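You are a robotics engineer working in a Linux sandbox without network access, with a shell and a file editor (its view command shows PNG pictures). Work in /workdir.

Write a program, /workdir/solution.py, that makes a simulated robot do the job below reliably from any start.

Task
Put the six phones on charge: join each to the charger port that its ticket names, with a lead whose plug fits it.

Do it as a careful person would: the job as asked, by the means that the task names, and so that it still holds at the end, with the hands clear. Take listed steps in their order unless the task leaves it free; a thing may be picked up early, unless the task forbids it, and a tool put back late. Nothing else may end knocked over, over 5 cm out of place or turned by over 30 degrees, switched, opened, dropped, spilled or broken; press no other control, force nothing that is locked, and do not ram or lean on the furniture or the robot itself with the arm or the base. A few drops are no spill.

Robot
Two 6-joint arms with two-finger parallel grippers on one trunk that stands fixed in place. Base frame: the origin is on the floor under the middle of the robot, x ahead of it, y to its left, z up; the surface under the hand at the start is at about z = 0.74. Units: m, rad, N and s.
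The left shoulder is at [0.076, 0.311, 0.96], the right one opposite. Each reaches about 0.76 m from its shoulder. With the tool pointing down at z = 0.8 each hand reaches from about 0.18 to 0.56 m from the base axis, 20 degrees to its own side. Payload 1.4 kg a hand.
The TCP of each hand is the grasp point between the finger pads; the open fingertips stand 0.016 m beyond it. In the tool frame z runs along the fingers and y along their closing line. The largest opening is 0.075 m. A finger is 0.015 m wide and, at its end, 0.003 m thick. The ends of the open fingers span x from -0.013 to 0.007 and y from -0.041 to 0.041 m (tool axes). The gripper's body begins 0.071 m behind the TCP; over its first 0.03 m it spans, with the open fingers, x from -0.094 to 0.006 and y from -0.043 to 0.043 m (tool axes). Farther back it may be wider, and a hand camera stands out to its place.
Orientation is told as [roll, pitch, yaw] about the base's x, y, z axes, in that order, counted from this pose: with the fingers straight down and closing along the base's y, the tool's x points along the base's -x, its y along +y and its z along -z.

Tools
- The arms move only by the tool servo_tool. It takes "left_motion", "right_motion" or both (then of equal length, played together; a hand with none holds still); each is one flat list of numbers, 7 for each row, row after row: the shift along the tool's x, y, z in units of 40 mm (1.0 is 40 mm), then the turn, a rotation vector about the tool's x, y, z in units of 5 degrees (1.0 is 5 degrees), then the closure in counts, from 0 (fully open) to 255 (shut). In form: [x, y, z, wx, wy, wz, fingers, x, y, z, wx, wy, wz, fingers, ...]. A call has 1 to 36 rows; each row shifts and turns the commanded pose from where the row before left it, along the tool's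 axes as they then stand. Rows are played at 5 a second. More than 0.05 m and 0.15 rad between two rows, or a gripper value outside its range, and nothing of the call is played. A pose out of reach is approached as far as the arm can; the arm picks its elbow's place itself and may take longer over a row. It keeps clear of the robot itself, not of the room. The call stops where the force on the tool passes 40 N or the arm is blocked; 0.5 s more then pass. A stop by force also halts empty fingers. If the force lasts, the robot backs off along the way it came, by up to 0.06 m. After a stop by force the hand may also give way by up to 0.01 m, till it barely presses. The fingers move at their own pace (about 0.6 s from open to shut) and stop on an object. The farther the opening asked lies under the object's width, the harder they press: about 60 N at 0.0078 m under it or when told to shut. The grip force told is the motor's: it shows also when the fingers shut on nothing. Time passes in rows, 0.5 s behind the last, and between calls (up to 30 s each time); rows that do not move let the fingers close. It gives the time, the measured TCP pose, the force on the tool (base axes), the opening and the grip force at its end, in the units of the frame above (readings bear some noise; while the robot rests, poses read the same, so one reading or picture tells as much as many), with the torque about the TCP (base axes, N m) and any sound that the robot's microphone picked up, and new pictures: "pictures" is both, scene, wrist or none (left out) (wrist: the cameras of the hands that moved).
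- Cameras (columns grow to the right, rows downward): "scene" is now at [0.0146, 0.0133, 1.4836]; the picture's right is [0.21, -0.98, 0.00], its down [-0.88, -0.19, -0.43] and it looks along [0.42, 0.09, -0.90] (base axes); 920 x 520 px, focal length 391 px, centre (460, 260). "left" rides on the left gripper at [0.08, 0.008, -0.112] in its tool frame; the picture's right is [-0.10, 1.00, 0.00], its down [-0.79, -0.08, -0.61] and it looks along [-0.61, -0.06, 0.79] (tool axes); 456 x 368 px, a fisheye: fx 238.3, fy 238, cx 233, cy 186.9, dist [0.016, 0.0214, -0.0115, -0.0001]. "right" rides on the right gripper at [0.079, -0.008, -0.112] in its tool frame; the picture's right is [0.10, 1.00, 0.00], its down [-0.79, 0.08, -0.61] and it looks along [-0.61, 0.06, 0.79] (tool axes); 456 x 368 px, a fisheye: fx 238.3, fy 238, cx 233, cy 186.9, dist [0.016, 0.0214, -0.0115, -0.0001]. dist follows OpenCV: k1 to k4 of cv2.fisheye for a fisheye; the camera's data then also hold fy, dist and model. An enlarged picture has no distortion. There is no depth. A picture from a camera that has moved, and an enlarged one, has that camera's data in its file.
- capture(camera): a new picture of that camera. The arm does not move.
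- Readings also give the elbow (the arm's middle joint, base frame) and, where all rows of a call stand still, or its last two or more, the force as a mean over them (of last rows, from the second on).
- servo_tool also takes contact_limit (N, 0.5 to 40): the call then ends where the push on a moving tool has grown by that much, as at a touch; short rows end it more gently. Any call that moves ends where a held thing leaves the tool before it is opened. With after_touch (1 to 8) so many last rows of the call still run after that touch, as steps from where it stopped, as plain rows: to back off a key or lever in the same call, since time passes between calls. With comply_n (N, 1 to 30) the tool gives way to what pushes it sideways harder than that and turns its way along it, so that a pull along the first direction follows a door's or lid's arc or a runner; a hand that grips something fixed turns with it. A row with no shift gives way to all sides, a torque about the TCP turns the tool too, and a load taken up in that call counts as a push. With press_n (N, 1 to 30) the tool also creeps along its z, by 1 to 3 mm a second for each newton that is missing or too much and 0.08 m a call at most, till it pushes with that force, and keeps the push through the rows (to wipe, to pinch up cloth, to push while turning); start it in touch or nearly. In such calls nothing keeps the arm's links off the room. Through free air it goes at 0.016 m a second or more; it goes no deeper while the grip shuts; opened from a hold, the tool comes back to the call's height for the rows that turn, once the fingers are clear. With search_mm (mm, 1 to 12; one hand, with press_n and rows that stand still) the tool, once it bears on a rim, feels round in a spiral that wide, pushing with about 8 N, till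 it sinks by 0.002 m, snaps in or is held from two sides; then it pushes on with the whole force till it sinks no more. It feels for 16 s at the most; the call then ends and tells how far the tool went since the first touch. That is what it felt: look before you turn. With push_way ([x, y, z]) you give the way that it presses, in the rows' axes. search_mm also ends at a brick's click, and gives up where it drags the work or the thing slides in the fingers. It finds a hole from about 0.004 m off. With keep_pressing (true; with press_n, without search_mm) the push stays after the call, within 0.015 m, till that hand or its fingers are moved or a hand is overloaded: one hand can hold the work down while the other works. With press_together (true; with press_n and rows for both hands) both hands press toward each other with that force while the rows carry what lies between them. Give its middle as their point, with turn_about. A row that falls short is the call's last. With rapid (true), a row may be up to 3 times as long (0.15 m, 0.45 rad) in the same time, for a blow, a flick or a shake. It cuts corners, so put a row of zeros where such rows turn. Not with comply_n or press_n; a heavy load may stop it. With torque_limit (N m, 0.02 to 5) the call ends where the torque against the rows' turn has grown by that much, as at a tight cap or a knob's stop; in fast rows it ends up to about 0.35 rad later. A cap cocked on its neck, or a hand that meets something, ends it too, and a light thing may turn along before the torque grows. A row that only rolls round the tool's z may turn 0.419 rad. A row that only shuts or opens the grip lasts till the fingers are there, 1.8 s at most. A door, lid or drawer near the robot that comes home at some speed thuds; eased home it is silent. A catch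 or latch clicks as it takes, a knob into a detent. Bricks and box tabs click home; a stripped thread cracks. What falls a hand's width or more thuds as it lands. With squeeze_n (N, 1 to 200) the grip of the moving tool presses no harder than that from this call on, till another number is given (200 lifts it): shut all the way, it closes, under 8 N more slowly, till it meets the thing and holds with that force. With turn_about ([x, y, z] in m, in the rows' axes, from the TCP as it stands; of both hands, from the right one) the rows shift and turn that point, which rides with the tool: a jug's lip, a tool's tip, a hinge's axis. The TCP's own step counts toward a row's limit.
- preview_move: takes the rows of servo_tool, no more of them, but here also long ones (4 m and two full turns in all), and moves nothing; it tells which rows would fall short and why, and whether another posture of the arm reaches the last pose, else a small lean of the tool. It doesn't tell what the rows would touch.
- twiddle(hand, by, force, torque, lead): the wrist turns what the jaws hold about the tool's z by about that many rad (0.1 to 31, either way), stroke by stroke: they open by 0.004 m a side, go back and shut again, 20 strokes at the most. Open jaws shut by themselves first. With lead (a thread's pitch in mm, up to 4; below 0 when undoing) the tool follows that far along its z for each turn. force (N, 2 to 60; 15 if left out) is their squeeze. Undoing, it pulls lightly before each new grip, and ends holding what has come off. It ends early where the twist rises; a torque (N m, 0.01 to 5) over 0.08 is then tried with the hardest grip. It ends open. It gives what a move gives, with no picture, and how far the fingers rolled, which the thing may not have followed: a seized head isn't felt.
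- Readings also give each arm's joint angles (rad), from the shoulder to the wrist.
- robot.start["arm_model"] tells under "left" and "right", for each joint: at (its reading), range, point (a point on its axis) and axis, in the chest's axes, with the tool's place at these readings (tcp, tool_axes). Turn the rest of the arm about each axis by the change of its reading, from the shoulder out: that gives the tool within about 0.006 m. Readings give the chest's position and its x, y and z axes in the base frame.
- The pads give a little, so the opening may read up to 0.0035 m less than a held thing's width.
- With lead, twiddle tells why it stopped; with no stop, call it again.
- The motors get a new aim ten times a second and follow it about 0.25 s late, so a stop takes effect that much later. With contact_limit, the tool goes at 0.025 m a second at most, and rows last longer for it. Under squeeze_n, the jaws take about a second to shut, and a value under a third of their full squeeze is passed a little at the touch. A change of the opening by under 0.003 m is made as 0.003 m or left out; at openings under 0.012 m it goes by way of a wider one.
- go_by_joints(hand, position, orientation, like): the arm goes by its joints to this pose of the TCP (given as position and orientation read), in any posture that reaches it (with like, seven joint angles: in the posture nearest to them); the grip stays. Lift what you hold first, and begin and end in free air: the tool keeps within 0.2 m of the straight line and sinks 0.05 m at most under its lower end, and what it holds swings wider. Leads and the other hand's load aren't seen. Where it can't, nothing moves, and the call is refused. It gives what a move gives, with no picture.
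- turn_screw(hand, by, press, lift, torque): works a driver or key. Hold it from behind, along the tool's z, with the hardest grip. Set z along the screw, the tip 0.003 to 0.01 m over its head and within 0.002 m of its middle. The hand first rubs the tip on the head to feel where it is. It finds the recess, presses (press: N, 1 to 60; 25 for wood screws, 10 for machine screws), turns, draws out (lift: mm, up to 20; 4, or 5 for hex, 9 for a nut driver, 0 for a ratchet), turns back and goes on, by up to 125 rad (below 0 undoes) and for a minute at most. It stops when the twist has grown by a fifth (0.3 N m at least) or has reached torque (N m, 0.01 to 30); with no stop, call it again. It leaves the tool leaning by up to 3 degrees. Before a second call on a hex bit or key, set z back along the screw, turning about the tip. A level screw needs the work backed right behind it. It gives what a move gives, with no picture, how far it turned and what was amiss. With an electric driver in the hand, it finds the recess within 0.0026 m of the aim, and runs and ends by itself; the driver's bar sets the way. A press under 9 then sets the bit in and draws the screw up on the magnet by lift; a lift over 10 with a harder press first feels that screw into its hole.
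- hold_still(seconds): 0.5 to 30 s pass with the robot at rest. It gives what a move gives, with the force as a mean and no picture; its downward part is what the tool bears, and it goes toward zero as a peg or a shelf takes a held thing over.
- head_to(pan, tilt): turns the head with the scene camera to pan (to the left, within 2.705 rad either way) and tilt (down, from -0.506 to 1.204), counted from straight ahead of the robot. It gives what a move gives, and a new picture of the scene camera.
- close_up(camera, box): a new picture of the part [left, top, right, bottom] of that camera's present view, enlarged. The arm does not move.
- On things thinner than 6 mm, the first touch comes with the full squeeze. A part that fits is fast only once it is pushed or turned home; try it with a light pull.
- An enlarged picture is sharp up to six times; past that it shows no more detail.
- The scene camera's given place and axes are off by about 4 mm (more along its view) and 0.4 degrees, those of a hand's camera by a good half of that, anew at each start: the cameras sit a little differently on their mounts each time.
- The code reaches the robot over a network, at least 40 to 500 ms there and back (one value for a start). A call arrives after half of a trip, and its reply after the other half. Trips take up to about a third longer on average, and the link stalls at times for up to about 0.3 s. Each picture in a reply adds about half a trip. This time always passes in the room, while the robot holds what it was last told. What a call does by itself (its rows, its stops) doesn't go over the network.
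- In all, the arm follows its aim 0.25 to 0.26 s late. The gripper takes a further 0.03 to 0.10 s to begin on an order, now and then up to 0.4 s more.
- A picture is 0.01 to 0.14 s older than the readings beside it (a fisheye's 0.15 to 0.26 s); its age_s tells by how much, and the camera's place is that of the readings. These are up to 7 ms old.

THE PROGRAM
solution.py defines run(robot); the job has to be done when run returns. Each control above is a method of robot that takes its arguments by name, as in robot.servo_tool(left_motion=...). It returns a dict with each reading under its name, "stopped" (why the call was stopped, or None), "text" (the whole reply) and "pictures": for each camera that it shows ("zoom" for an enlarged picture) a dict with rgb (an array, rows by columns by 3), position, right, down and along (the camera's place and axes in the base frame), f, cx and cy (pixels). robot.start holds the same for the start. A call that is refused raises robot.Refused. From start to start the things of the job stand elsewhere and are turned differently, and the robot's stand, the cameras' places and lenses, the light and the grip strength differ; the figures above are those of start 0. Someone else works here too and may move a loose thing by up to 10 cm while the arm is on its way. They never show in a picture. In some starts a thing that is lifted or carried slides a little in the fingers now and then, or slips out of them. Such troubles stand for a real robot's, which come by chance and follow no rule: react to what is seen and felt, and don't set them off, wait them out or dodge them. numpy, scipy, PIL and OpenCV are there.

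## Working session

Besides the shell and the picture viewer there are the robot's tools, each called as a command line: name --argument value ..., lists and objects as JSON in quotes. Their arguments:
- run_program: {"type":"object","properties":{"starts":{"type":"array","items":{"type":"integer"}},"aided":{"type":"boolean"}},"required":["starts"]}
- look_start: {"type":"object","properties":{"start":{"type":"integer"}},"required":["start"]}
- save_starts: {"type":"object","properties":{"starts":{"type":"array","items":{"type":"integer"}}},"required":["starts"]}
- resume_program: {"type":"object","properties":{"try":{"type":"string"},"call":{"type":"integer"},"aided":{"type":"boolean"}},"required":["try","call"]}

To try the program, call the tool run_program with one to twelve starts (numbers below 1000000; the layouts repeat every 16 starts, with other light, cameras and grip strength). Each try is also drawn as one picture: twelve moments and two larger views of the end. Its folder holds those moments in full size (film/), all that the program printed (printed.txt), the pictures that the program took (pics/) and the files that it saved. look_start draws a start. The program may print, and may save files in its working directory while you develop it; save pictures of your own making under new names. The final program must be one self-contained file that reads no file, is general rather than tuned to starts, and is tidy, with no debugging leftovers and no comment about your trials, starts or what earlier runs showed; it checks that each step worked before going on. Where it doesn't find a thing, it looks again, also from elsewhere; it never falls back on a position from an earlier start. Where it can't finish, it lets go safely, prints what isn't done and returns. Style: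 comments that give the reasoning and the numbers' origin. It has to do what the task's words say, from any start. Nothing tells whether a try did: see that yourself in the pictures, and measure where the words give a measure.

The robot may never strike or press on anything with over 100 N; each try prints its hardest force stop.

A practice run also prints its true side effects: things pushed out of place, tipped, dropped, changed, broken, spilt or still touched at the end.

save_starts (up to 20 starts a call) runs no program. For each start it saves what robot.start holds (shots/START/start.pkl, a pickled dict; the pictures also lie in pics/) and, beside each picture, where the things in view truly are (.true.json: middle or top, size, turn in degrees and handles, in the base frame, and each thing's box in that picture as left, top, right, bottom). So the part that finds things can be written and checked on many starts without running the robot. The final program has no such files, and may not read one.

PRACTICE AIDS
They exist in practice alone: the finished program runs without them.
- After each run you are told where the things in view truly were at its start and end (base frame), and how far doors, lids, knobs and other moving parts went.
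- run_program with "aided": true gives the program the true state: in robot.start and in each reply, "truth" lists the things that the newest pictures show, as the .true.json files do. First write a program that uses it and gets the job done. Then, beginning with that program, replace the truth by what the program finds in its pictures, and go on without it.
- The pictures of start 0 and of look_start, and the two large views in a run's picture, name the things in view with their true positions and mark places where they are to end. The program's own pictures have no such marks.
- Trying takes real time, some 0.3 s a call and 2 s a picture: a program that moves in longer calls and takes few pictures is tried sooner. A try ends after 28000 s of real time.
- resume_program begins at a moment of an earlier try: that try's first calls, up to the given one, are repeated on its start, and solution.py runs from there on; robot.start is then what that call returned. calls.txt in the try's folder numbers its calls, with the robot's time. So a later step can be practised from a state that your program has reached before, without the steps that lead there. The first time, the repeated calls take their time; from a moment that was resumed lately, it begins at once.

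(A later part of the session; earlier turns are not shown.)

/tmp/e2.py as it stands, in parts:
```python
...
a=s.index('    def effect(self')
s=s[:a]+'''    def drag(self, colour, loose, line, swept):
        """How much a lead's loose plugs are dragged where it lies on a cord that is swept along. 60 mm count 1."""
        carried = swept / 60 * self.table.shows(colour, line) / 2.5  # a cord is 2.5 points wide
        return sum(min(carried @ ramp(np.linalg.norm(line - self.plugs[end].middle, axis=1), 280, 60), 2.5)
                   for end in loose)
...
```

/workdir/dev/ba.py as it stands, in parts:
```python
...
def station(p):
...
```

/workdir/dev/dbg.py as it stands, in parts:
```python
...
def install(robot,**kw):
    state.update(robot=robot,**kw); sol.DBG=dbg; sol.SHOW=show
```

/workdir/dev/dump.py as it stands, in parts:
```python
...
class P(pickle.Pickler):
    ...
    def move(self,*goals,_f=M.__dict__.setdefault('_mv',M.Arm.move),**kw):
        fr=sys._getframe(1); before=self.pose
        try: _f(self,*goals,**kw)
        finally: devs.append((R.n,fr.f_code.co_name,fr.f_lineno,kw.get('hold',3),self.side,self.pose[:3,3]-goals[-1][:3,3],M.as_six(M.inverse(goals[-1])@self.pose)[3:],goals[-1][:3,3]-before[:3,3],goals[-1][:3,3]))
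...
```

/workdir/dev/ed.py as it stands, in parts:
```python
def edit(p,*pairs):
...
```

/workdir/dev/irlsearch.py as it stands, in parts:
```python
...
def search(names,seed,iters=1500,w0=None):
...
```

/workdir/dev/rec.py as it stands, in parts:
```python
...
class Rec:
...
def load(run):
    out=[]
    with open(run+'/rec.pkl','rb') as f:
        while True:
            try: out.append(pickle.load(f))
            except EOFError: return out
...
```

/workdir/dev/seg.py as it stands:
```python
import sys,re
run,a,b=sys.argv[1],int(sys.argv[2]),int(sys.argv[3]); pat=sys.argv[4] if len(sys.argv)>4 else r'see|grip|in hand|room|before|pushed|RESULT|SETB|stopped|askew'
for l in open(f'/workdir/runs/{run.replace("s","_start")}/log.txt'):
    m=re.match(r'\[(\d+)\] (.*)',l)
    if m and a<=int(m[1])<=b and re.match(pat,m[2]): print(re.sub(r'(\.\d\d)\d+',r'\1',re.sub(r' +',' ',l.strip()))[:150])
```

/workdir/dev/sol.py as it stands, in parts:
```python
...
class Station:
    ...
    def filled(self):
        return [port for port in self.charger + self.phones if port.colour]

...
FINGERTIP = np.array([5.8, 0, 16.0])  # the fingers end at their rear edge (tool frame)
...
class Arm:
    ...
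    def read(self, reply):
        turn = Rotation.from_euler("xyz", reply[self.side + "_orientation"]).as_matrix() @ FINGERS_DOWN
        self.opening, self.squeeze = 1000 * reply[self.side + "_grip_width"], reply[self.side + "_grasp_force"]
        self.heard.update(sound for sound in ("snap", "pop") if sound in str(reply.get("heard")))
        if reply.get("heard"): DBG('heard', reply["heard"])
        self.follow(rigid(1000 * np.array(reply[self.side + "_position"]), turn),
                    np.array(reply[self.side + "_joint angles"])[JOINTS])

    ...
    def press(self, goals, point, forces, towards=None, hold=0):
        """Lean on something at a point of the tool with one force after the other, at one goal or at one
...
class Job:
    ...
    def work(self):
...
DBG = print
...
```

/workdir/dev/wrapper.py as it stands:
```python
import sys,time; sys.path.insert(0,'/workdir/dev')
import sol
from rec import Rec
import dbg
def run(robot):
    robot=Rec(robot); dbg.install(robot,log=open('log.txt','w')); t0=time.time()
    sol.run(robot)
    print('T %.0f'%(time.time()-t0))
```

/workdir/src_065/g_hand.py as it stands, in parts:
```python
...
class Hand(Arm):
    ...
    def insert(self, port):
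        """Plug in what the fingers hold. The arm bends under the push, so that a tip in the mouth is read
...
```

```bash
cd /workdir && cat dev/resume.py; cat dev/resume.txt; cat dev/dump.py; ls runs/066_start366/pics | sed -n 195,260p | grep -v json | tr '\n' ' '; ls runs/066_start366/pics/*.json | head -2; cat $(ls runs/066_start366/pics/*.json | sed -n 100p) | head -c 900
```

```text
import sys,time,glob,re; sys.path.insert(0,'/workdir/dev')
import sol,st,dbg
from rec import Rec
def run(robot):
    t=robot.start['time']; names=open('/workdir/dev/resume.txt').read().split()
    def when(name):
        run,n=name.split('_')
        return next(float(l.split()[1]) for l in open('/workdir/runs/%s/calls.txt'%run.replace('s','_start')) if l.split()[:1]==[n])
    name=min(names,key=lambda name:abs(when(name)-t)); print(name,t,when(name))
    robot=Rec(robot); dbg.install(robot,log=open('log.txt','w')); job=st.load(name,robot); job.letdowns.clear()
    job.work(); sol.DBG('DONE',len(job.head.station.filled()))
061s326_511 061s326_620 061s326_706 061s326_1025
"""usage: dump.py module run...  Replays runs; saves the job's state before each look and what each look showed."""
import sys,pickle,importlib,os; sys.path.insert(0,'/workdir/dev')
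import numpy as np, rec
M=importlib.import_module(sys.argv[1]); M.DBG=lambda *a:None; M.SHOW=lambda *a:None
class P(pickle.Pickler):
    def persistent_id(s,o):
        if isinstance(o,rec.Replay): return 'robot'
        if isinstance(o,M.Table): return 'none'
for run in sys.argv[2:]:
    R=rec.Replay(run); name=os.path.basename(run).replace('_start','s'); steps=[]
    class Job(M.Job): pass
    job=M.Job(R); faces=[]
    def hook(view,mat,colour,face,hidden,_f=M.__dict__.setdefault('_sa',M.strange_area)):
        a=_f(view,mat,colour,face,hidden); shown=view.cover([face])>view.cover(hidden)
        if shown.any():
            r,c=np.nonzero(shown); box=(slice(max(r.min()-25,0),r.max()+25),slice(max(c.min()-25,0),c.max()+25))
            faces.append(dict(n=R.n,rgb=view.rgb[box].astype(np.uint8),mat=mat,colour=colour,shown=shown[box],scale=view.f/np.linalg.norm(face.mean(0)-view.pose[:3,3]),area=a))
        return a
    M.strange_area=hook; devs=[]
    def move(self,*goals,_f=M.__dict__.setdefault('_mv',M.Arm.move),**kw):
        fr=sys._getframe(1); before=self.pose
        try: _f(self,*goals,**kw)
        finally: devs.append((R.n,fr.f_code.co_name,fr.f_lineno,kw.get('hold',3),self.side,self.pose[:3,3]-goals[-1][:3,3],M.as_six(M.inverse(goals[-1])@self.pose)[3:],goals[-1][:3,3]-before[:3,3],goals[-1][:3,3]))
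    M.Arm.move=move
    def look(self,_f=M.__dict__.setdefault('_lk',M.Job.look)):
        if sys._getframe(1).f_code.co_name=='work':
            keep=job.head.overview.rgb; job.head.overview.rgb=None
            with open(f'dev/states/{name}_{R.n}.pkl','wb') as f: P(f).dump(job)
            job.head.overview.rgb=keep
        _f(self)
    def next_port(self,plugs,_f=M.__dict__.setdefault('_np',M.Job.next_port)):
        port=_f(self,plugs)
        steps.append(dict(n=R.n-4,filled={p.name:p.colour for p in job.head.station.filled()},leads={c:[(p.name,p.kind,p.place[1]) for p in ps] for c,ps in job.leads.items()},cords={c:p.astype(np.float32) for c,p in job.table.cords.items()},chosen=port.name,
            plugs={port.name:(p.colour,p.kind,p.pose.copy(),p.quality) for port,p in plugs.items()}))
        return port
    M.Job.look=look; M.Job.next_port=next_port
    try:
        job.prepare(); job.work()
    except SystemExit as e: print(name,e)
    pickle.dump(faces,open(f'dev/states/{name}_faces.pkl','wb'))
    pickle.dump(devs,open(f'dev/states/{name}_devs.pkl','wb'))
    pickle.dump(steps,open(f'dev/states/{name}_steps.pkl','wb')); print(name,len(steps),R.n,flush=True)
298_zoom.png 303_zoom.png 305_zoom.png 309_zoom.png 311_zoom.png 313_zoom.png 327_zoom.png 328_zoom.png 329_zoom.png 330_zoom.png 333_zoom.png 335_zoom.png 337_zoom.png 342_zoom.png 344_zoom.png 348_zoom.png 350_zoom.png 353_zoom.png 364_zoom.png 365_zoom.png 366_zoom.png 367_zoom.png 371_zoom.png 372_zoom.png 374_zoom.png 379_zoom.png 381_zoom.png 385_zoom.png 387_zoom.png 389_zoom.png 400_zoom.png 401_zoom.png 402_zoom.png runs/066_start366/pics/000_left.json
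runs/066_start366/pics/000_right.json
{"position": [0.3033, -0.1657, 0.8335], "right": [-0.1232, 0.9924, -0.0013], "down": [0.3566, 0.0456, 0.9331], "along": [0.9261, 0.1146, -0.3595], "f": 1392.3, "cx": 240.0, "cy": 354.5, "age_s": 0.196}
```

```bash
cd /workdir && cat dev/dbg.py | head -60; grep -l reseat runs/0[3-6]*/log.txt | wc -l; f=$(grep -l reseat runs/06*/log.txt | head -1); echo $f; grep -n -B6 -A22 reseat $f | cut -c1-200 | head -60
```

```text
"""Overlays and logs (development only)."""
import sol, cv2, numpy as np, os
from sol import *
np.set_printoptions(precision=2,suppress=True,linewidth=200)
state=dict(robot=None,dir='ov',save=True,verbose=True)
def n(): return getattr(state['robot'],'n',0)
def dbg(*a): print(f'[{n()}]',*a,file=state.get('log'),flush=True)
def save(tag,im,flip):
    if not state['save']: return
    os.makedirs(state['dir'],exist_ok=True)
    im=im.clip(0,255).astype(np.uint8)
    if flip: im=im[::-1,::-1]
    k=0
    while os.path.exists(f"{state['dir']}/{n():04d}{'abcdefghijklmnopqrstuvwxyz'[k%26]*(1+k//26)}_{tag}.jpg"): k+=1
    cv2.imwrite(f"{state['dir']}/{n():04d}{'abcdefghijklmnopqrstuvwxyz'[k%26]*(1+k//26)}_{tag}.jpg",im[...,::-1],[cv2.IMWRITE_JPEG_QUALITY,93,cv2.IMWRITE_JPEG_SAMPLING_FACTOR,cv2.IMWRITE_JPEG_SAMPLING_FACTOR_444])
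def dots(im,uv,col,r=1.0):
    for u,v in uv:
        if abs(u)<5000 and abs(v)<5000: cv2.circle(im,(int(round(u*8)),int(round(v*8))),int(r*8),col,-1,cv2.LINE_AA,3)
def show(tag,*a):
    if tag=='locate':
        arm,view,station,hidden,before,doubt,count,share=a
        tp=arm.pose[:3,3]; d=view.pose@inverse(before); S=np.c_[np.eye(3),np.cross(tp,np.eye(3))]
        if state['verbose']: dbg('locate',arm.side,'at',tp.round(0),'n',count,'share %.2f'%share,'d',carry(d,tp)-tp,as_six(d)[3:]/DEG,'sig',np.sqrt(np.diag(S@doubt@S.T)))
        im=view.rgb.clip(0,255).astype(np.uint8); m=view.cover(arm.fingers()+list(hidden))
        cv2.drawContours(im,cv2.findContours(m,cv2.RETR_LIST,cv2.CHAIN_APPROX_NONE)[0],-1,(0,200,255),1)
        dots(im,view.project(station.edges()[:,:3]),(255,0,255)); save('loc',im,True)
    elif tag=='plug':
        view,pose,pts,agree=a
        if view.size[0]>500 and not state.get('scene'): return
        im=view.rgb.clip(0,255).astype(np.uint8); uv=view.project(carry(pose,pts))
        if len(pts): dots(im,uv[agree],(0,255,0),.7); dots(im,uv[~agree],(255,0,0),.7)
        save('plug',im,view.size[0]<500)
    elif tag in('held','seen'):
        view,pose,plug=a; im=view.rgb.clip(0,255).astype(np.uint8)
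        for solid in (plug.shape.body,plug.shape.metal): dots(im,view.project(carry(pose,silhouette(view,inverse(view.pose)@pose,solid)[0][::2])),(0,255,0),.7)
        dots(im,view.project(carry(pose,plug.shape.creases[:16:2,:3])),(255,255,0),.7); save(tag,im,True)
    elif tag=='image': save(a[0],a[1],False)
def install(robot,**kw):
    state.update(robot=robot,**kw); sol.DBG=dbg; sol.SHOW=show
17
runs/060_start278/log.txt
342-[471] at charger port 3 brown wide plug 1.00 x 0.2 a 1.2
343-[471] at phone 4 from the left white small plug 1.00 x 0.2 a -0.7
344-[471] at charger port 6 pink wide plug 1.00 x 0.3 a -0.5
345-[471] at charger port 4 black wide plug 0.89 x 0.1 a -0.2
346-[471] at charger port 5 yellow wide plug 1.00 x 0.4 a 0.1
347-[471] at phone 6 from the left brown pin plug 0.75 x -1.2 a -0.6
348:[471] MOVE brown pin plug reseat phone 6 from the left ['right']
349-[474] locate right at [ -19. -343.   73.] n 78 share 1.00 d [-0.68 -1.21  0.42] [ 0.04  0.04 -0.17] sig [1.22 1.3  1.38]
350-[476] locate right at [ -18. -342.   55.] n 79 share 1.00 d [-0.36 -0.29  0.27] [ 0.05  0.02 -0.02] sig [1.11 0.83 1.21]
351-[477] NOTE droop 0.58 [-1.24  0.05  0.02] [-0.2   0.18 -0.55]
352-[479] grip 7.0 56.1
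353-[480] pushed 21.0 0 [14.72 -0.35  1.78]
354-[481] stopped: stopped in row 11 (right hand): the arm was blocked; the commanded pose is now the measured one
355-[481] pushed 22.0 3 [15.38  0.38  2.73]
356-[481] RESULT brown pin plug rock 3 [15.38  0.38  2.73] False
357-[491] at phone 2 from the left black pin plug 0.37 x 1.3 a 0.8
358-[491] at phone 1 from the left teal small plug 1.00 x 0.5 a -2.6
359-[491] at charger port 2 teal wide plug 1.00 x 0.3 a 0.5
360-[491] at phone 3 from the left pink small plug 1.00 x 0.0 a 2.5
361-[491] at charger port 1 white wide plug 1.00 x 0.3 a 0.3
362-[491] at charger port 3 brown wide plug 1.00 x 0.2 a 1.3
363-[491] at phone 4 from the left white small plug 1.00 x 0.2 a -0.7
364-[491] at charger port 6 pink wide plug 1.00 x 0.3 a -0.5
365-[491] at charger port 4 black wide plug 0.88 x 0.1 a -0.3
366-[491] at charger port 5 yellow wide plug 1.00 x 0.4 a 0.1
367-[491] at phone 6 from the left brown pin plug 0.71 x -0.1 a -0.5
368-[491] MOVE yellow small plug [-119. -281.] -37 phone 5 from the left ['r'] q1.50 land -24 slide 7 room 7  
369-[494] locate right at [-144. -263.   51.] n 44 share 1.00 d [ 0.45 -0.69 -0.03] [ 0.01 -0.08 -0.26] sig [1.27 1.05 0.91]
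370-[495] see yellow small plug share 1.00 [-1.39 -0.12 -0.19  0.54  0.2   0.03] first 1.00
```

```bash
cd /workdir && cat > dev/pops.py <<'EOF'
"""All pops heard in the logged runs, the skewed plugs seen at the next look, and the reseats."""
import glob,re,pickle,sys
for d in sorted(glob.glob('runs/0[4-6]*')):
    try: L=open(d+'/log.txt').read().splitlines()
    except FileNotFoundError: continue
    out=[]
    for k,l in enumerate(L):
        if re.search(r'\bpop',l): out.append('POP'+l.split()[0])
        m=re.match(r'\[(\d+)\] MOVE (.*) plug reseat',l)
        if m:
            prev=[x for x in L[max(0,k-14):k] if ' at ' in x and m[2] in x]
            res=next((x for x in L[k+1:k+16] if 'RESULT' in x or 'SETBACK' in x),'')
            out.append(f"RESEAT[{m[1]}] {m[2]} ({' '.join(prev[-1].split()[-5:]) if prev else ''}) -> {res.split()[-1] if res else '?'}")
        if 'NOTE lost' in l: out.append('LOST'+l.split()[0])
    if out: print(d[5:],'; '.join(out))
EOF
python3 dev/pops.py | cut -c1-420; cat dev/rec.py | head -50
```

```text
042_start71 RESEAT[516] white small (1.00 x -2.1 a -4.3) -> plug; RESEAT[531] white small (1.00 x -2.5 a -4.2) -> False
048_start101 POP[356]; LOST[364]
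048_start103 POP[557]; LOST[564]
049_start143 RESEAT[501] pink small (1.00 x -1.1 a 4.6) -> False
050_start84 RESEAT[378] black wide (0.90 x -2.3 a -18.9) -> False
054_start166 RESEAT[295] black wide (0.92 x -2.9 a -18.7) -> False
054_start167 RESEAT[496] brown wide (1.00 x -1.9 a 16.4) -> False; POP[633]; LOST[667]; POP[780]; LOST[795]
054_start175 RESEAT[474] pink small (1.00 x -0.2 a -7.2) -> False; POP[557]; LOST[565]; RESEAT[565] black wide (0.91 x -0.0 a -11.4) -> False
054_start179 RESEAT[459] white wide (1.00 x -1.0 a 10.0) -> False
054_start183 POP[257]; LOST[268]
055_start215 POP[579]; LOST[587]; RESEAT[639] yellow wide (1.00 x -1.6 a -2.9) -> plug; RESEAT[653] yellow wide (1.00 x -2.1 a -2.4) -> plug; RESEAT[667] yellow wide (1.00 x -3.1 a 1.9) -> False
055_start231 RESEAT[557] white small (1.00 x -1.1 a 12.0) -> False
056_start215 RESEAT[4] yellow wide (1.00 x -0.9 a 9.0) -> False; RESEAT[24] pink wide (1.00 x -0.7 a -2.6) -> False
057_start215 RESEAT[4] yellow wide (1.00 x -1.6 a -2.9) -> False; RESEAT[76] pink wide (1.00 x -0.6 a -2.5) -> False; RESEAT[96] white small (1.00 x -0.3 a 6.1) -> False
058_start195 RESEAT[4] white wide (1.00 x -0.6 a 4.9) -> False
060_start255 POP[330]; LOST[385]
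060_start278 RESEAT[471] brown pin (0.75 x -1.2 a -0.6) -> False
060_start294 RESEAT[313] white wide (1.00 x -0.7 a 7.6) -> False; RESEAT[333] pink small (1.00 x -0.2 a 7.9) -> False
061_start330 POP[444]; LOST[468]
065_start343 RESEAT[231] teal small (1.00 x -1.5 a 19.5) -> False; RESEAT[451] white wide (1.00 x -1.1 a -10.0) -> False
065_start346 POP[303]; LOST[352]
"""Recorder / replayer of robot calls (development only)."""
import pickle, cv2, numpy as np
def pack(r):
    r=dict(r); ps={}
    for k,p in (r.get('pictures') or {}).items():
        p=dict(p); p['rgb']=cv2.imencode('.png',np.ascontiguousarray(p['rgb']),[cv2.IMWRITE_PNG_COMPRESSION,1])[1].tobytes(); ps[k]=p
    r['pictures']=ps; return r
def unpack(r):
    r=dict(r); ps={}
    for k,p in r['pictures'].items():
        p=dict(p); p['rgb']=cv2.imdecode(np.frombuffer(p['rgb'],np.uint8),1); ps[k]=p
    r['pictures']=ps; return r
class Rec:
    def __init__(s,robot):
        s.robot=robot; s.start=robot.start; s.Refused=robot.Refused; s.f=open('rec.pkl','wb'); s.n=0; s.last=robot.start
        pickle.dump(('start',{},pack(robot.start)),s.f)
    def __getattr__(s,name):
        def call(**kw):
            r=getattr(s.robot,name)(**kw); s.n+=1; s.last=r
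            pickle.dump((name,kw,pack(r)),s.f); s.f.flush(); return r
        return call
def load(run):
    out=[]
    with open(run+'/rec.pkl','rb') as f:
        while True:
            try: out.append(pickle.load(f))
            except EOFError: return out
class Replay:
    class Refused(Exception): pass
    def __init__(s,run): s.log=load(run); s.start=unpack(s.log[0][2]); s.n=0; s.last=s.start
    def __getattr__(s,name):
        def call(**kw):
            s.n+=1
            if s.n>=len(s.log): raise SystemExit('end of record')
            if s.log[s.n][0]!=name: raise SystemExit(f'diverged at {s.n}: {name} vs {s.log[s.n][0]}')
            s.last=unpack(s.log[s.n][2]); return s.last
        return call
```

```bash
cd /workdir && python3 dev/seg.py 065s345 300 420 'MOVE|SETBACK|see |grip|NOTE|held|RESULT' | cut -c1-190 | head -60; ls runs/065_start345/ov | awk -F'[a-z]_' '$1>=322 && $1<=372' | tr '\n' ' '
```

```text
[300] SETBACK the fingers did not close on one cord
[307] MOVE brown wide plug [-10. -36.] 85 charger port 3 ['r'] q1.47 land 0 slide 0 room -30 HOLD5/-12
[307] NOTE tow right [ -29. -123.] [-69. -40.] -10
[314] NOTE tow grip 2.5 6.8
[323] MOVE brown wide plug [-34. -96.] 71 charger port 3 ['r'] q1.48 land 0 slide 0 room 7
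[327] see brown wide plug share 0.88 [ 0.38 0.13 -0.09 -44.58 4.59 -0.93] first 0.32
[329] see brown wide plug share 1.00 [-0.02 0.29 0.3 -0.13 0.24 0.01] first 1.00
[332] NOTE heel -44 4.7 True
[335] grip 2.9 0.1
[335] SETBACK the fingers closed on something else than the brown wide plug
[342] MOVE brown wide plug [-23. -96.] 66 charger port 3 ['r'] q1.35 land 0 slide 0 room 7 HOLD5/-12
[342] NOTE tow right [ -34. -120.] [-60. -53.] 10
[349] NOTE tow grip 2.7 5.3
[358] MOVE brown wide plug [ -83. -145.] 82 charger port 3 ['r'] q1.49 land 0 slide 0 room 7
[362] see brown wide plug share 0.88 [ 0.85 0.46 0.78 -37.25 8.19 -2.15] first 0.11
[364] see brown wide plug share 1.00 [-0.32 0.33 -0.35 -0.21 -0.22 0.19] first 1.00
[367] NOTE heel -36 7.4 True
[370] grip 1.7 0.0
[370] SETBACK the fingers closed on something else than the brown wide plug
[377] MOVE brown wide plug [ -77. -144.] 76 charger port 3 ['r'] q1.36 land 0 slide 16 room 7
[381] see brown wide plug share 0.88 [ 0.1 0.34 -0.4 -23.11 5.07 -2.23] first 0.58
[383] see brown wide plug share 0.99 [-0.01 0.32 -0.25 0.1 -0.03 0.06] first 0.99
[387] grip 14.7 58.1
[404] RESULT brown wide plug rock 3 [11.63 -1.03 0.59] True
[414] MOVE pink wide plug [-68. 106.] -42 charger port 6 ['l'] q1.48 land 0 slide 6 room 7
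[418] see pink wide plug share 1.00 [-0.47 0.75 -0.86 -0.48 0.08 -0.26] first 1.00
[420] see pink wide plug share 1.00 [-0.33 0.69 -0.91 -0.2 0.07 -0. ] first 1.00
0323a_plan.jpg 0326a_loc.jpg 0327a_seen.jpg 0329a_seen.jpg 0342a_plan.jpg 0345a_loc.jpg 0358a_plan.jpg 0361a_loc.jpg 0362a_seen.jpg 0364a_seen.jpg 
```

```bash
cd /workdir && python3 - <<'EOF'
import cv2,numpy as np,glob,sys
sys.path.insert(0,'dev')
import rec
ims=[cv2.imread(f'runs/065_start345/ov/{n}.jpg') for n in ('0327a_seen','0329a_seen','0362a_seen','0364a_seen')]
H=420
ims=[cv2.resize(i,(int(i.shape[1]*H/i.shape[0]),H)) for i in ims]
cv2.imwrite('v/a.png',np.hstack(ims))
L=rec.load('runs/065_start345')
for n in list(range(329,338))+list(range(364,372)):
    name,kw,r=L[n]
    if 'right_position' in r: print(n,name,len(kw.get('right_motion',[]))//7,np.round(np.array(r['right_position'])*1000,1),np.round(np.degrees(r['right_orientation']),0),r['right_force'],r['right_grip_width'],r['right_grasp_force'],r['stopped'])
EOF
grep -n "def heel_over" -A14 src/g_hand.py
```

```text
330 servo_tool 7 [507.8 -78.7 772.6] [ -1. -30.  73.] [2.0, 0.0, 0.4] 0.0296 0.0 None
331 servo_tool 6 [507.8 -78.2 757.5] [ -1. -30.  73.] [0.7, 0.0, 1.3] 0.0296 0.0 None
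332 servo_tool 3 [506.2 -78.8 754.7] [ -1. -30.  73.] [1.3, 0.1, 5.8] 0.0294 0.0 None
333 servo_tool 2 [504.2 -78.6 754.3] [ -1. -30.  72.] [0.4, 0.3, 6.4] 0.021 2.3 None
334 servo_tool 12 [502.7 -75.  763. ] [-33. -24.  88.] [3.7, 1.2, -1.1] 0.0206 0.1 None
335 servo_tool 2 [505.3 -73.4 767.8] [-34. -25.  88.] [1.7, 1.0, -1.5] 0.0029 0.1 None
336 servo_tool 2 [500.8 -69.7 850.3] [-36. -26.  90.] [-0.5, -1.0, -0.4] 0.0029 0.1 None
337 servo_tool 2 [493.8 -74.1 845. ] [-34. -24.  89.] [-0.4, -0.9, -1.6] 0.0399 0.1 None
365 servo_tool 7 [ 457.3 -129.3  769.8] [ -1. -28.  81.] [-0.7, -0.1, 1.6] 0.0298 0.1 None
366 servo_tool 5 [ 457.8 -127.6  755.3] [ -1. -28.  82.] [0.8, -1.0, 2.0] 0.0298 0.0 None
367 servo_tool 3 [ 457.  -128.2  754.9] [ -1. -28.  82.] [2.7, -1.1, 3.7] 0.0298 0.0 None
368 servo_tool 2 [ 454.8 -127.6  754.6] [ -0. -28.  81.] [1.7, -0.4, 4.6] 0.0199 0.8 None
369 servo_tool 11 [ 450.6 -126.7  761.9] [-31. -21.  98.] [2.7, 1.2, -2.2] 0.0197 0.0 None
370 servo_tool 2 [ 450.6 -126.6  762. ] [-31. -21.  98.] [1.7, 0.6, -2.8] 0.0017 0.0 None
371 servo_tool 2 [ 454.2 -118.6  861.3] [-36. -23. 101.] [-0.6, -0.8, -0.5] 0.0017 0.1 None
157:    def heel_over(self, plug):
158-        """Follow the roll of a plug that its cord holds up on one edge, as far as the lower
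159-        finger clears the mat while the tips reach 2 mm past the plug's axis."""
160-        axis = carry(plug.pose, -GRIP_AT * plug.shape.length * X)
161-        level = rigid(Z * (axis[2] - 2 - plug.footing()[2, 3])) @ plug.grasp()
162-        goal = swung(level, axis, turned(plug.pose[:3, 0], np.clip(plug.roll, -28 * DEG, 28 * DEG)))
163-        DBG('NOTE heel', round(plug.roll / DEG), axis[2].round(1), self.reaches(goal))
164-        if self.reaches(goal):
165-            self.grip(plug.shape.width + 4)
166-            self.move(goal, speed=5)
167-
168-    def reseat(self, plug, port):
169-        """Take a plug that may have come loose in its port, and push it home again. It is not
170-        pulled out first, as that would drag the phone along. Returns whether it snapped in."""
171-        skew = heading(plug.pose) if plug.quality > 0.6 else 0
```

View /workdir/v/a.png

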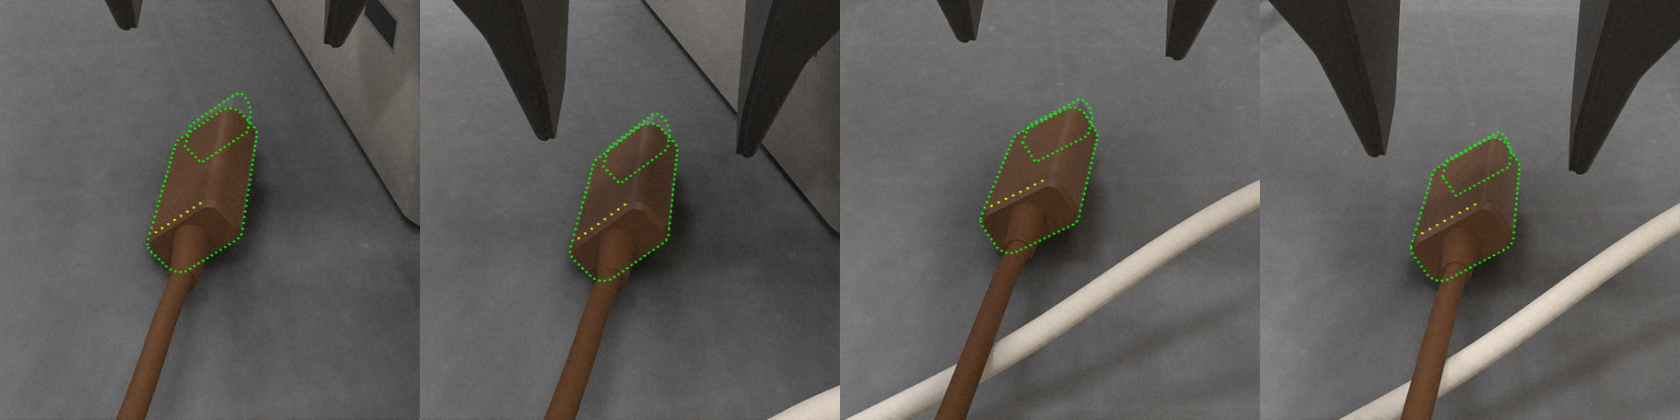

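```bash
cd /workdir && time python3 dev/dump.py sol runs/065_start345 && ls dev/states | grep 065s345 | tr '\n' ' ' && cat > /tmp/e.py <<'EOF'
import sys; sys.path.insert(0,'dev')
from ed import edit
edit('g_hand.py',("""            self.move(goal, speed=5)

    def reseat""","""            self.move(goal, speed=5)
            self.press(goal, FINGERTIP, [-1.5 * Z], hold=2)  # coming up off the mat, it overshoots by some mm

    def reseat"""))
EOF
python3 /tmp/e.py && python3 dev/build.py && sed -n 314,323p runs/065_start345/calls.txt | tr '\n' ';'; sed -n 350,358p runs/065_start345/calls.txt | tr '\n' ';'
```

```text
065s345 20 745
065s345_124.pkl 065s345_158.pkl 065s345_201.pkl 065s345_247.pkl 065s345_288.pkl 065s345_303.pkl 065s345_319.pkl 065s345_338.pkl 065s345_354.pkl 065s345_373.pkl 065s345_410.pkl 065s345_43.pkl 065s345_444.pkl 065s345_481.pkl 065s345_521.pkl 065s345_560.pkl 065s345_600.pkl 065s345_616.pkl 065s345_707.pkl 065s345_741.pkl 065s345_84.pkl 065s345_devs.pkl 065s345_faces.pkl 065s345_steps.pkl one065s345.pkl 314 464.3 s servo_tool;315 468.1 s servo_tool;316 469.3 s servo_tool;317 470.2 s servo_tool;318 471.4 s servo_tool;319 472.9 s go_by_joints;320 472.9 s close_up;321 473.1 s close_up;322 473.2 s close_up;323 473.4 s close_up;350 520.0 s servo_tool;351 521.2 s servo_tool;352 522.2 s servo_tool;353 523.4 s servo_tool;354 524.8 s go_by_joints;355 524.9 s close_up;356 525.2 s close_up;357 525.4 s close_up;358 525.5 s close_up;
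real	1m8.733s
user	1m9.278s
sys	0m0.632s
```

```bash
cd /workdir && cat > dev/resume.py <<'EOF'
import sys,time,glob,re; sys.path.insert(0,'/workdir/dev')
import sol,st,dbg
from rec import Rec
class Enough(Exception): pass
def run(robot):
    t=robot.start['time']; names=open('/workdir/dev/resume.txt').read().split(); limit=int(open('/workdir/dev/limit.txt').read())
    def when(name):
        run,n=name.split('_')
        return next(float(l.split()[1]) for l in open('/workdir/runs/%s/calls.txt'%run.replace('s','_start')) if l.split()[:1]==[n])
    name=min(names,key=lambda name:abs(when(name)-t)); print(name,t,when(name))
    robot=Rec(robot); dbg.install(robot,log=open('log.txt','w')); job=st.load(name,robot); job.letdowns.clear()
    attempt=job.attempt; count=[0]
    def limited(*a):
        count[0]+=1
        if count[0]>limit: raise Enough
        attempt(*a)
    job.attempt=limited
    try: job.work()
    except Enough: pass
    sol.DBG('DONE',len(job.head.station.filled()))
EOF
echo "065s345_319 065s345_354" > dev/resume.txt; echo 1 > dev/limit.txt; cp dev/resume.py solution.py
```

```text
(no output)
```

resume_program --try "065_start345" --call 319

```text
start 345: the program ran to its end; ended at 553 s after 50 calls; force stops 1, the hardest at 42 N; side effects: none; picture: runs/067_start345/film.png
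truly, at the start (base frame, m): white lead middle [0.313, -0.098, 0.743]; white wide plug middle [0.433, -0.012, 0.744], turned -61.0 degrees; white small plug middle [0.448, -0.06, 0.744], turned -63.0 degrees; black lead middle [0.365, 0.314, 0.742]; black wide plug middle [0.492, 0.289, 0.744], turned -89.0 degrees; black pin plug middle [0.498, 0.247, 0.744], turned -89.0 degrees; yellow lead middle [0.369, -0.37, 0.742]; yellow wide plug middle [0.486, -0.287, 0.744], turned -63.0 degrees; yellow small plug middle [0.505, -0.325, 0.744], turned -63.0 degrees; teal lead middle [0.301, 0.261, 0.742]; teal wide plug middle [0.443, 0.248, 0.744], turned -104.0 degrees; teal small plug middle [0.434, 0.207, 0.744], turned -104.0 degrees; pink lead middle [0.345, 0.031, 0.742]; pink wide plug middle [0.454, 0.122, 0.744], turned -59.0 degrees; pink small plug middle [0.478, 0.087, 0.744], turned -59.0 degrees; brown lead middle [0.339, -0.085, 0.743]
truly, at the end (base frame, m): white lead middle [0.42, -0.057, 0.751]; white wide plug middle [0.531, 0.105, 0.772], turned -90.0 degrees; white small plug middle [0.531, -0.146, 0.772], turned -89.0 degrees; black lead middle [0.365, 0.314, 0.742]; black wide plug middle [0.492, 0.289, 0.744], turned -89.0 degrees; black pin plug middle [0.498, 0.247, 0.744], turned -89.0 degrees; yellow lead middle [0.384, -0.265, 0.746]; yellow wide plug middle [0.502, -0.286, 0.744], turned -114.0 degrees; yellow small plug middle [0.531, -0.234, 0.772], turned -90.0 degrees; teal lead middle [0.301, 0.261, 0.742]; teal wide plug middle [0.443, 0.248, 0.744], turned -104.0 degrees; teal small plug middle [0.434, 0.207, 0.744], turned -104.0 degrees; pink lead middle [0.376, 0.169, 0.747]; pink wide plug middle [0.476, 0.123, 0.744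], turned -132.0 degrees; pink small plug middle [0.531, 0.186, 0.771], turned -90.0 degrees; brown lead middle [0.426, -0.136, 0.751]
065s345_319 472.9 472.9
```

resume_program --try "065_start345" --call 354

```text
start 345: the program ran to its end; ended at 571 s after 35 calls; force stops 0; side effects: none; picture: runs/068_start345/film.png
truly, at the start (base frame, m): white lead middle [0.313, -0.098, 0.743]; white wide plug middle [0.433, -0.012, 0.744], turned -61.0 degrees; white small plug middle [0.448, -0.06, 0.744], turned -63.0 degrees; black lead middle [0.365, 0.314, 0.742]; black wide plug middle [0.492, 0.289, 0.744], turned -89.0 degrees; black pin plug middle [0.498, 0.247, 0.744], turned -89.0 degrees; yellow lead middle [0.369, -0.37, 0.742]; yellow wide plug middle [0.486, -0.287, 0.744], turned -63.0 degrees; yellow small plug middle [0.505, -0.325, 0.744], turned -63.0 degrees; teal lead middle [0.301, 0.261, 0.742]; teal wide plug middle [0.443, 0.248, 0.744], turned -104.0 degrees; teal small plug middle [0.434, 0.207, 0.744], turned -104.0 degrees; pink lead middle [0.345, 0.031, 0.742]; pink wide plug middle [0.454, 0.122, 0.744], turned -59.0 degrees; pink small plug middle [0.478, 0.087, 0.744], turned -59.0 degrees; brown lead middle [0.339, -0.085, 0.743]
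truly, at the end (base frame, m): white lead middle [0.424, -0.067, 0.754]; white wide plug middle [0.531, 0.105, 0.772], turned -90.0 degrees; white small plug middle [0.531, -0.146, 0.771], turned -88.0 degrees; black lead middle [0.365, 0.314, 0.742]; black wide plug middle [0.492, 0.289, 0.744], turned -89.0 degrees; black pin plug middle [0.498, 0.247, 0.744], turned -89.0 degrees; yellow lead middle [0.384, -0.265, 0.747]; yellow wide plug middle [0.502, -0.286, 0.744], turned -114.0 degrees; yellow small plug middle [0.531, -0.234, 0.772], turned -90.0 degrees; teal lead middle [0.301, 0.261, 0.742]; teal wide plug middle [0.443, 0.248, 0.744], turned -104.0 degrees; teal small plug middle [0.434, 0.207, 0.744], turned -104.0 degrees; pink lead middle [0.376, 0.169, 0.747]; pink wide plug middle [0.476, 0.123, 0.744], turned -132.0 degrees; pink small plug middle [0.531, 0.186, 0.771], turned -90.0 degrees; brown lead middle [0.424, -0.189, 0.757]
065s345_354 524.8 524.8
```

```bash
cd /workdir && for r in 067 068; do grep -v "] at \|locate" runs/${r}_start345/log.txt | cut -c1-170 | head -60; echo; done
```

```text
[4] plan BPYTtKk 8.4 kept 8.4
[4] MOVE brown wide plug [-34. -96.] 72 charger port 3 ['r'] q1.48 land 0 slide 0 room 7  
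[8] see brown wide plug share 0.88 [  0.27  -0.01  -0.22 -44.64   4.8   -1.11] first 0.36
[10] see brown wide plug share 1.00 [ 0.11  0.16  0.56 -0.1   0.17 -0.02] first 1.00
[13] down [ 1.59 -0.5   1.11  0.06 -0.05  0.01] z -1.7545894903644133
[13] NOTE heel -44 4.8 True
[17] grip 14.1 57.8
[18] in hand share 0.88 [-0.49  0.02 -0.97  0.49  0.39 -1.09] first 0.88
[18] strange [0. 0.]
[20] in hand share 0.87 [ 0.21  0.01 -0.22 -0.03  0.17 -0.06] first 0.87
[20] strange [0.]
[24] in hand share 0.96 [ 0.08  0.02 -0.22 -0.38  0.2   0.04] first 0.96
[24] room 8.018302728593753 tilt 30.75757259953126 roll 16.59356485645488 True
[28] before [-5.93 -0.55 -1.93]
[30] scrub 2.5 -2.6 [1.95 1.12 1.38] [3.5 0.8 0. ]
[31] scrub -2.5 -2.0 [ 2.95 -1.66  1.34] [ 3.5 -0.8 -0.6]
[32] scrub 2.5 -1.4 [1.69 0.73 0.38] [ 3.5   1.01 -1.1 ]
[33] scrub -2.5 -0.8 [ 4.5  -4.26  0.75] [ 3.5  -0.93 -1.37]
[34] pushed 21.0 0 [ 6.81 -2.51  0.98]
[35] stopped: stopped in row 15 (right hand): the force on the tool passed its limit at 42 N (the readings are from after the stop); the commanded pose is now the measure
[35] pushed 22.0 3 [20.61 -5.83  8.77]
[35] RESULT brown wide plug rock 5 [20.61 -5.83  8.77] False
[36] pushed -3 3 [-12.99   2.96  -6.85]
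[39] SETBACK the brown wide plug is on its side or has slipped
[50] plan BPYTtKk 9.1 kept 9.1
[50] DONE 5

[4] plan PBYTtKk 10.5 kept 10.5
[4] MOVE brown wide plug [ -83. -145.] 81 charger port 3 ['r'] q1.49 land 0 slide 0 room 7  
[8] see brown wide plug share 0.88 [  0.93   0.44   0.75 -37.35   7.79  -2.04] first 0.07
[10] see brown wide plug share 1.00 [-0.36  0.26 -0.35 -0.23  0.03  0.29] first 1.00
[13] down [ 1.11 -0.21  1.43  0.    0.02  0.04] z -1.783772043477942
[13] NOTE heel -36 7.4 True
[17] grip 14.7 57.6
[18] in hand share 0.81 [-1.4  -0.89 -0.97 20.78 -2.7  -3.73] first 0.38
[18] strange [0. 0.]
[20] in hand share 0.89 [ 0.87 -0.36 -0.75  1.48  0.9  -0.56] first 0.89
[20] strange [0.]
[24] in hand share 0.89 [ 0.75 -0.3  -0.73  1.48  0.92 -0.35] first 0.89
[24] room 9.086267547843178 tilt 32.187931833962764 roll -13.583184769940047 False
[24] SETBACK the brown wide plug sits badly in the fingers
[35] plan BPYTtKk 8.9 kept 8.9
[35] DONE 5
```

```bash
cd /workdir && cp dev/wrapper.py solution.py && df -h . | tail -1
```

```text
/dev/vda        252G   31G   51G  38% /
```

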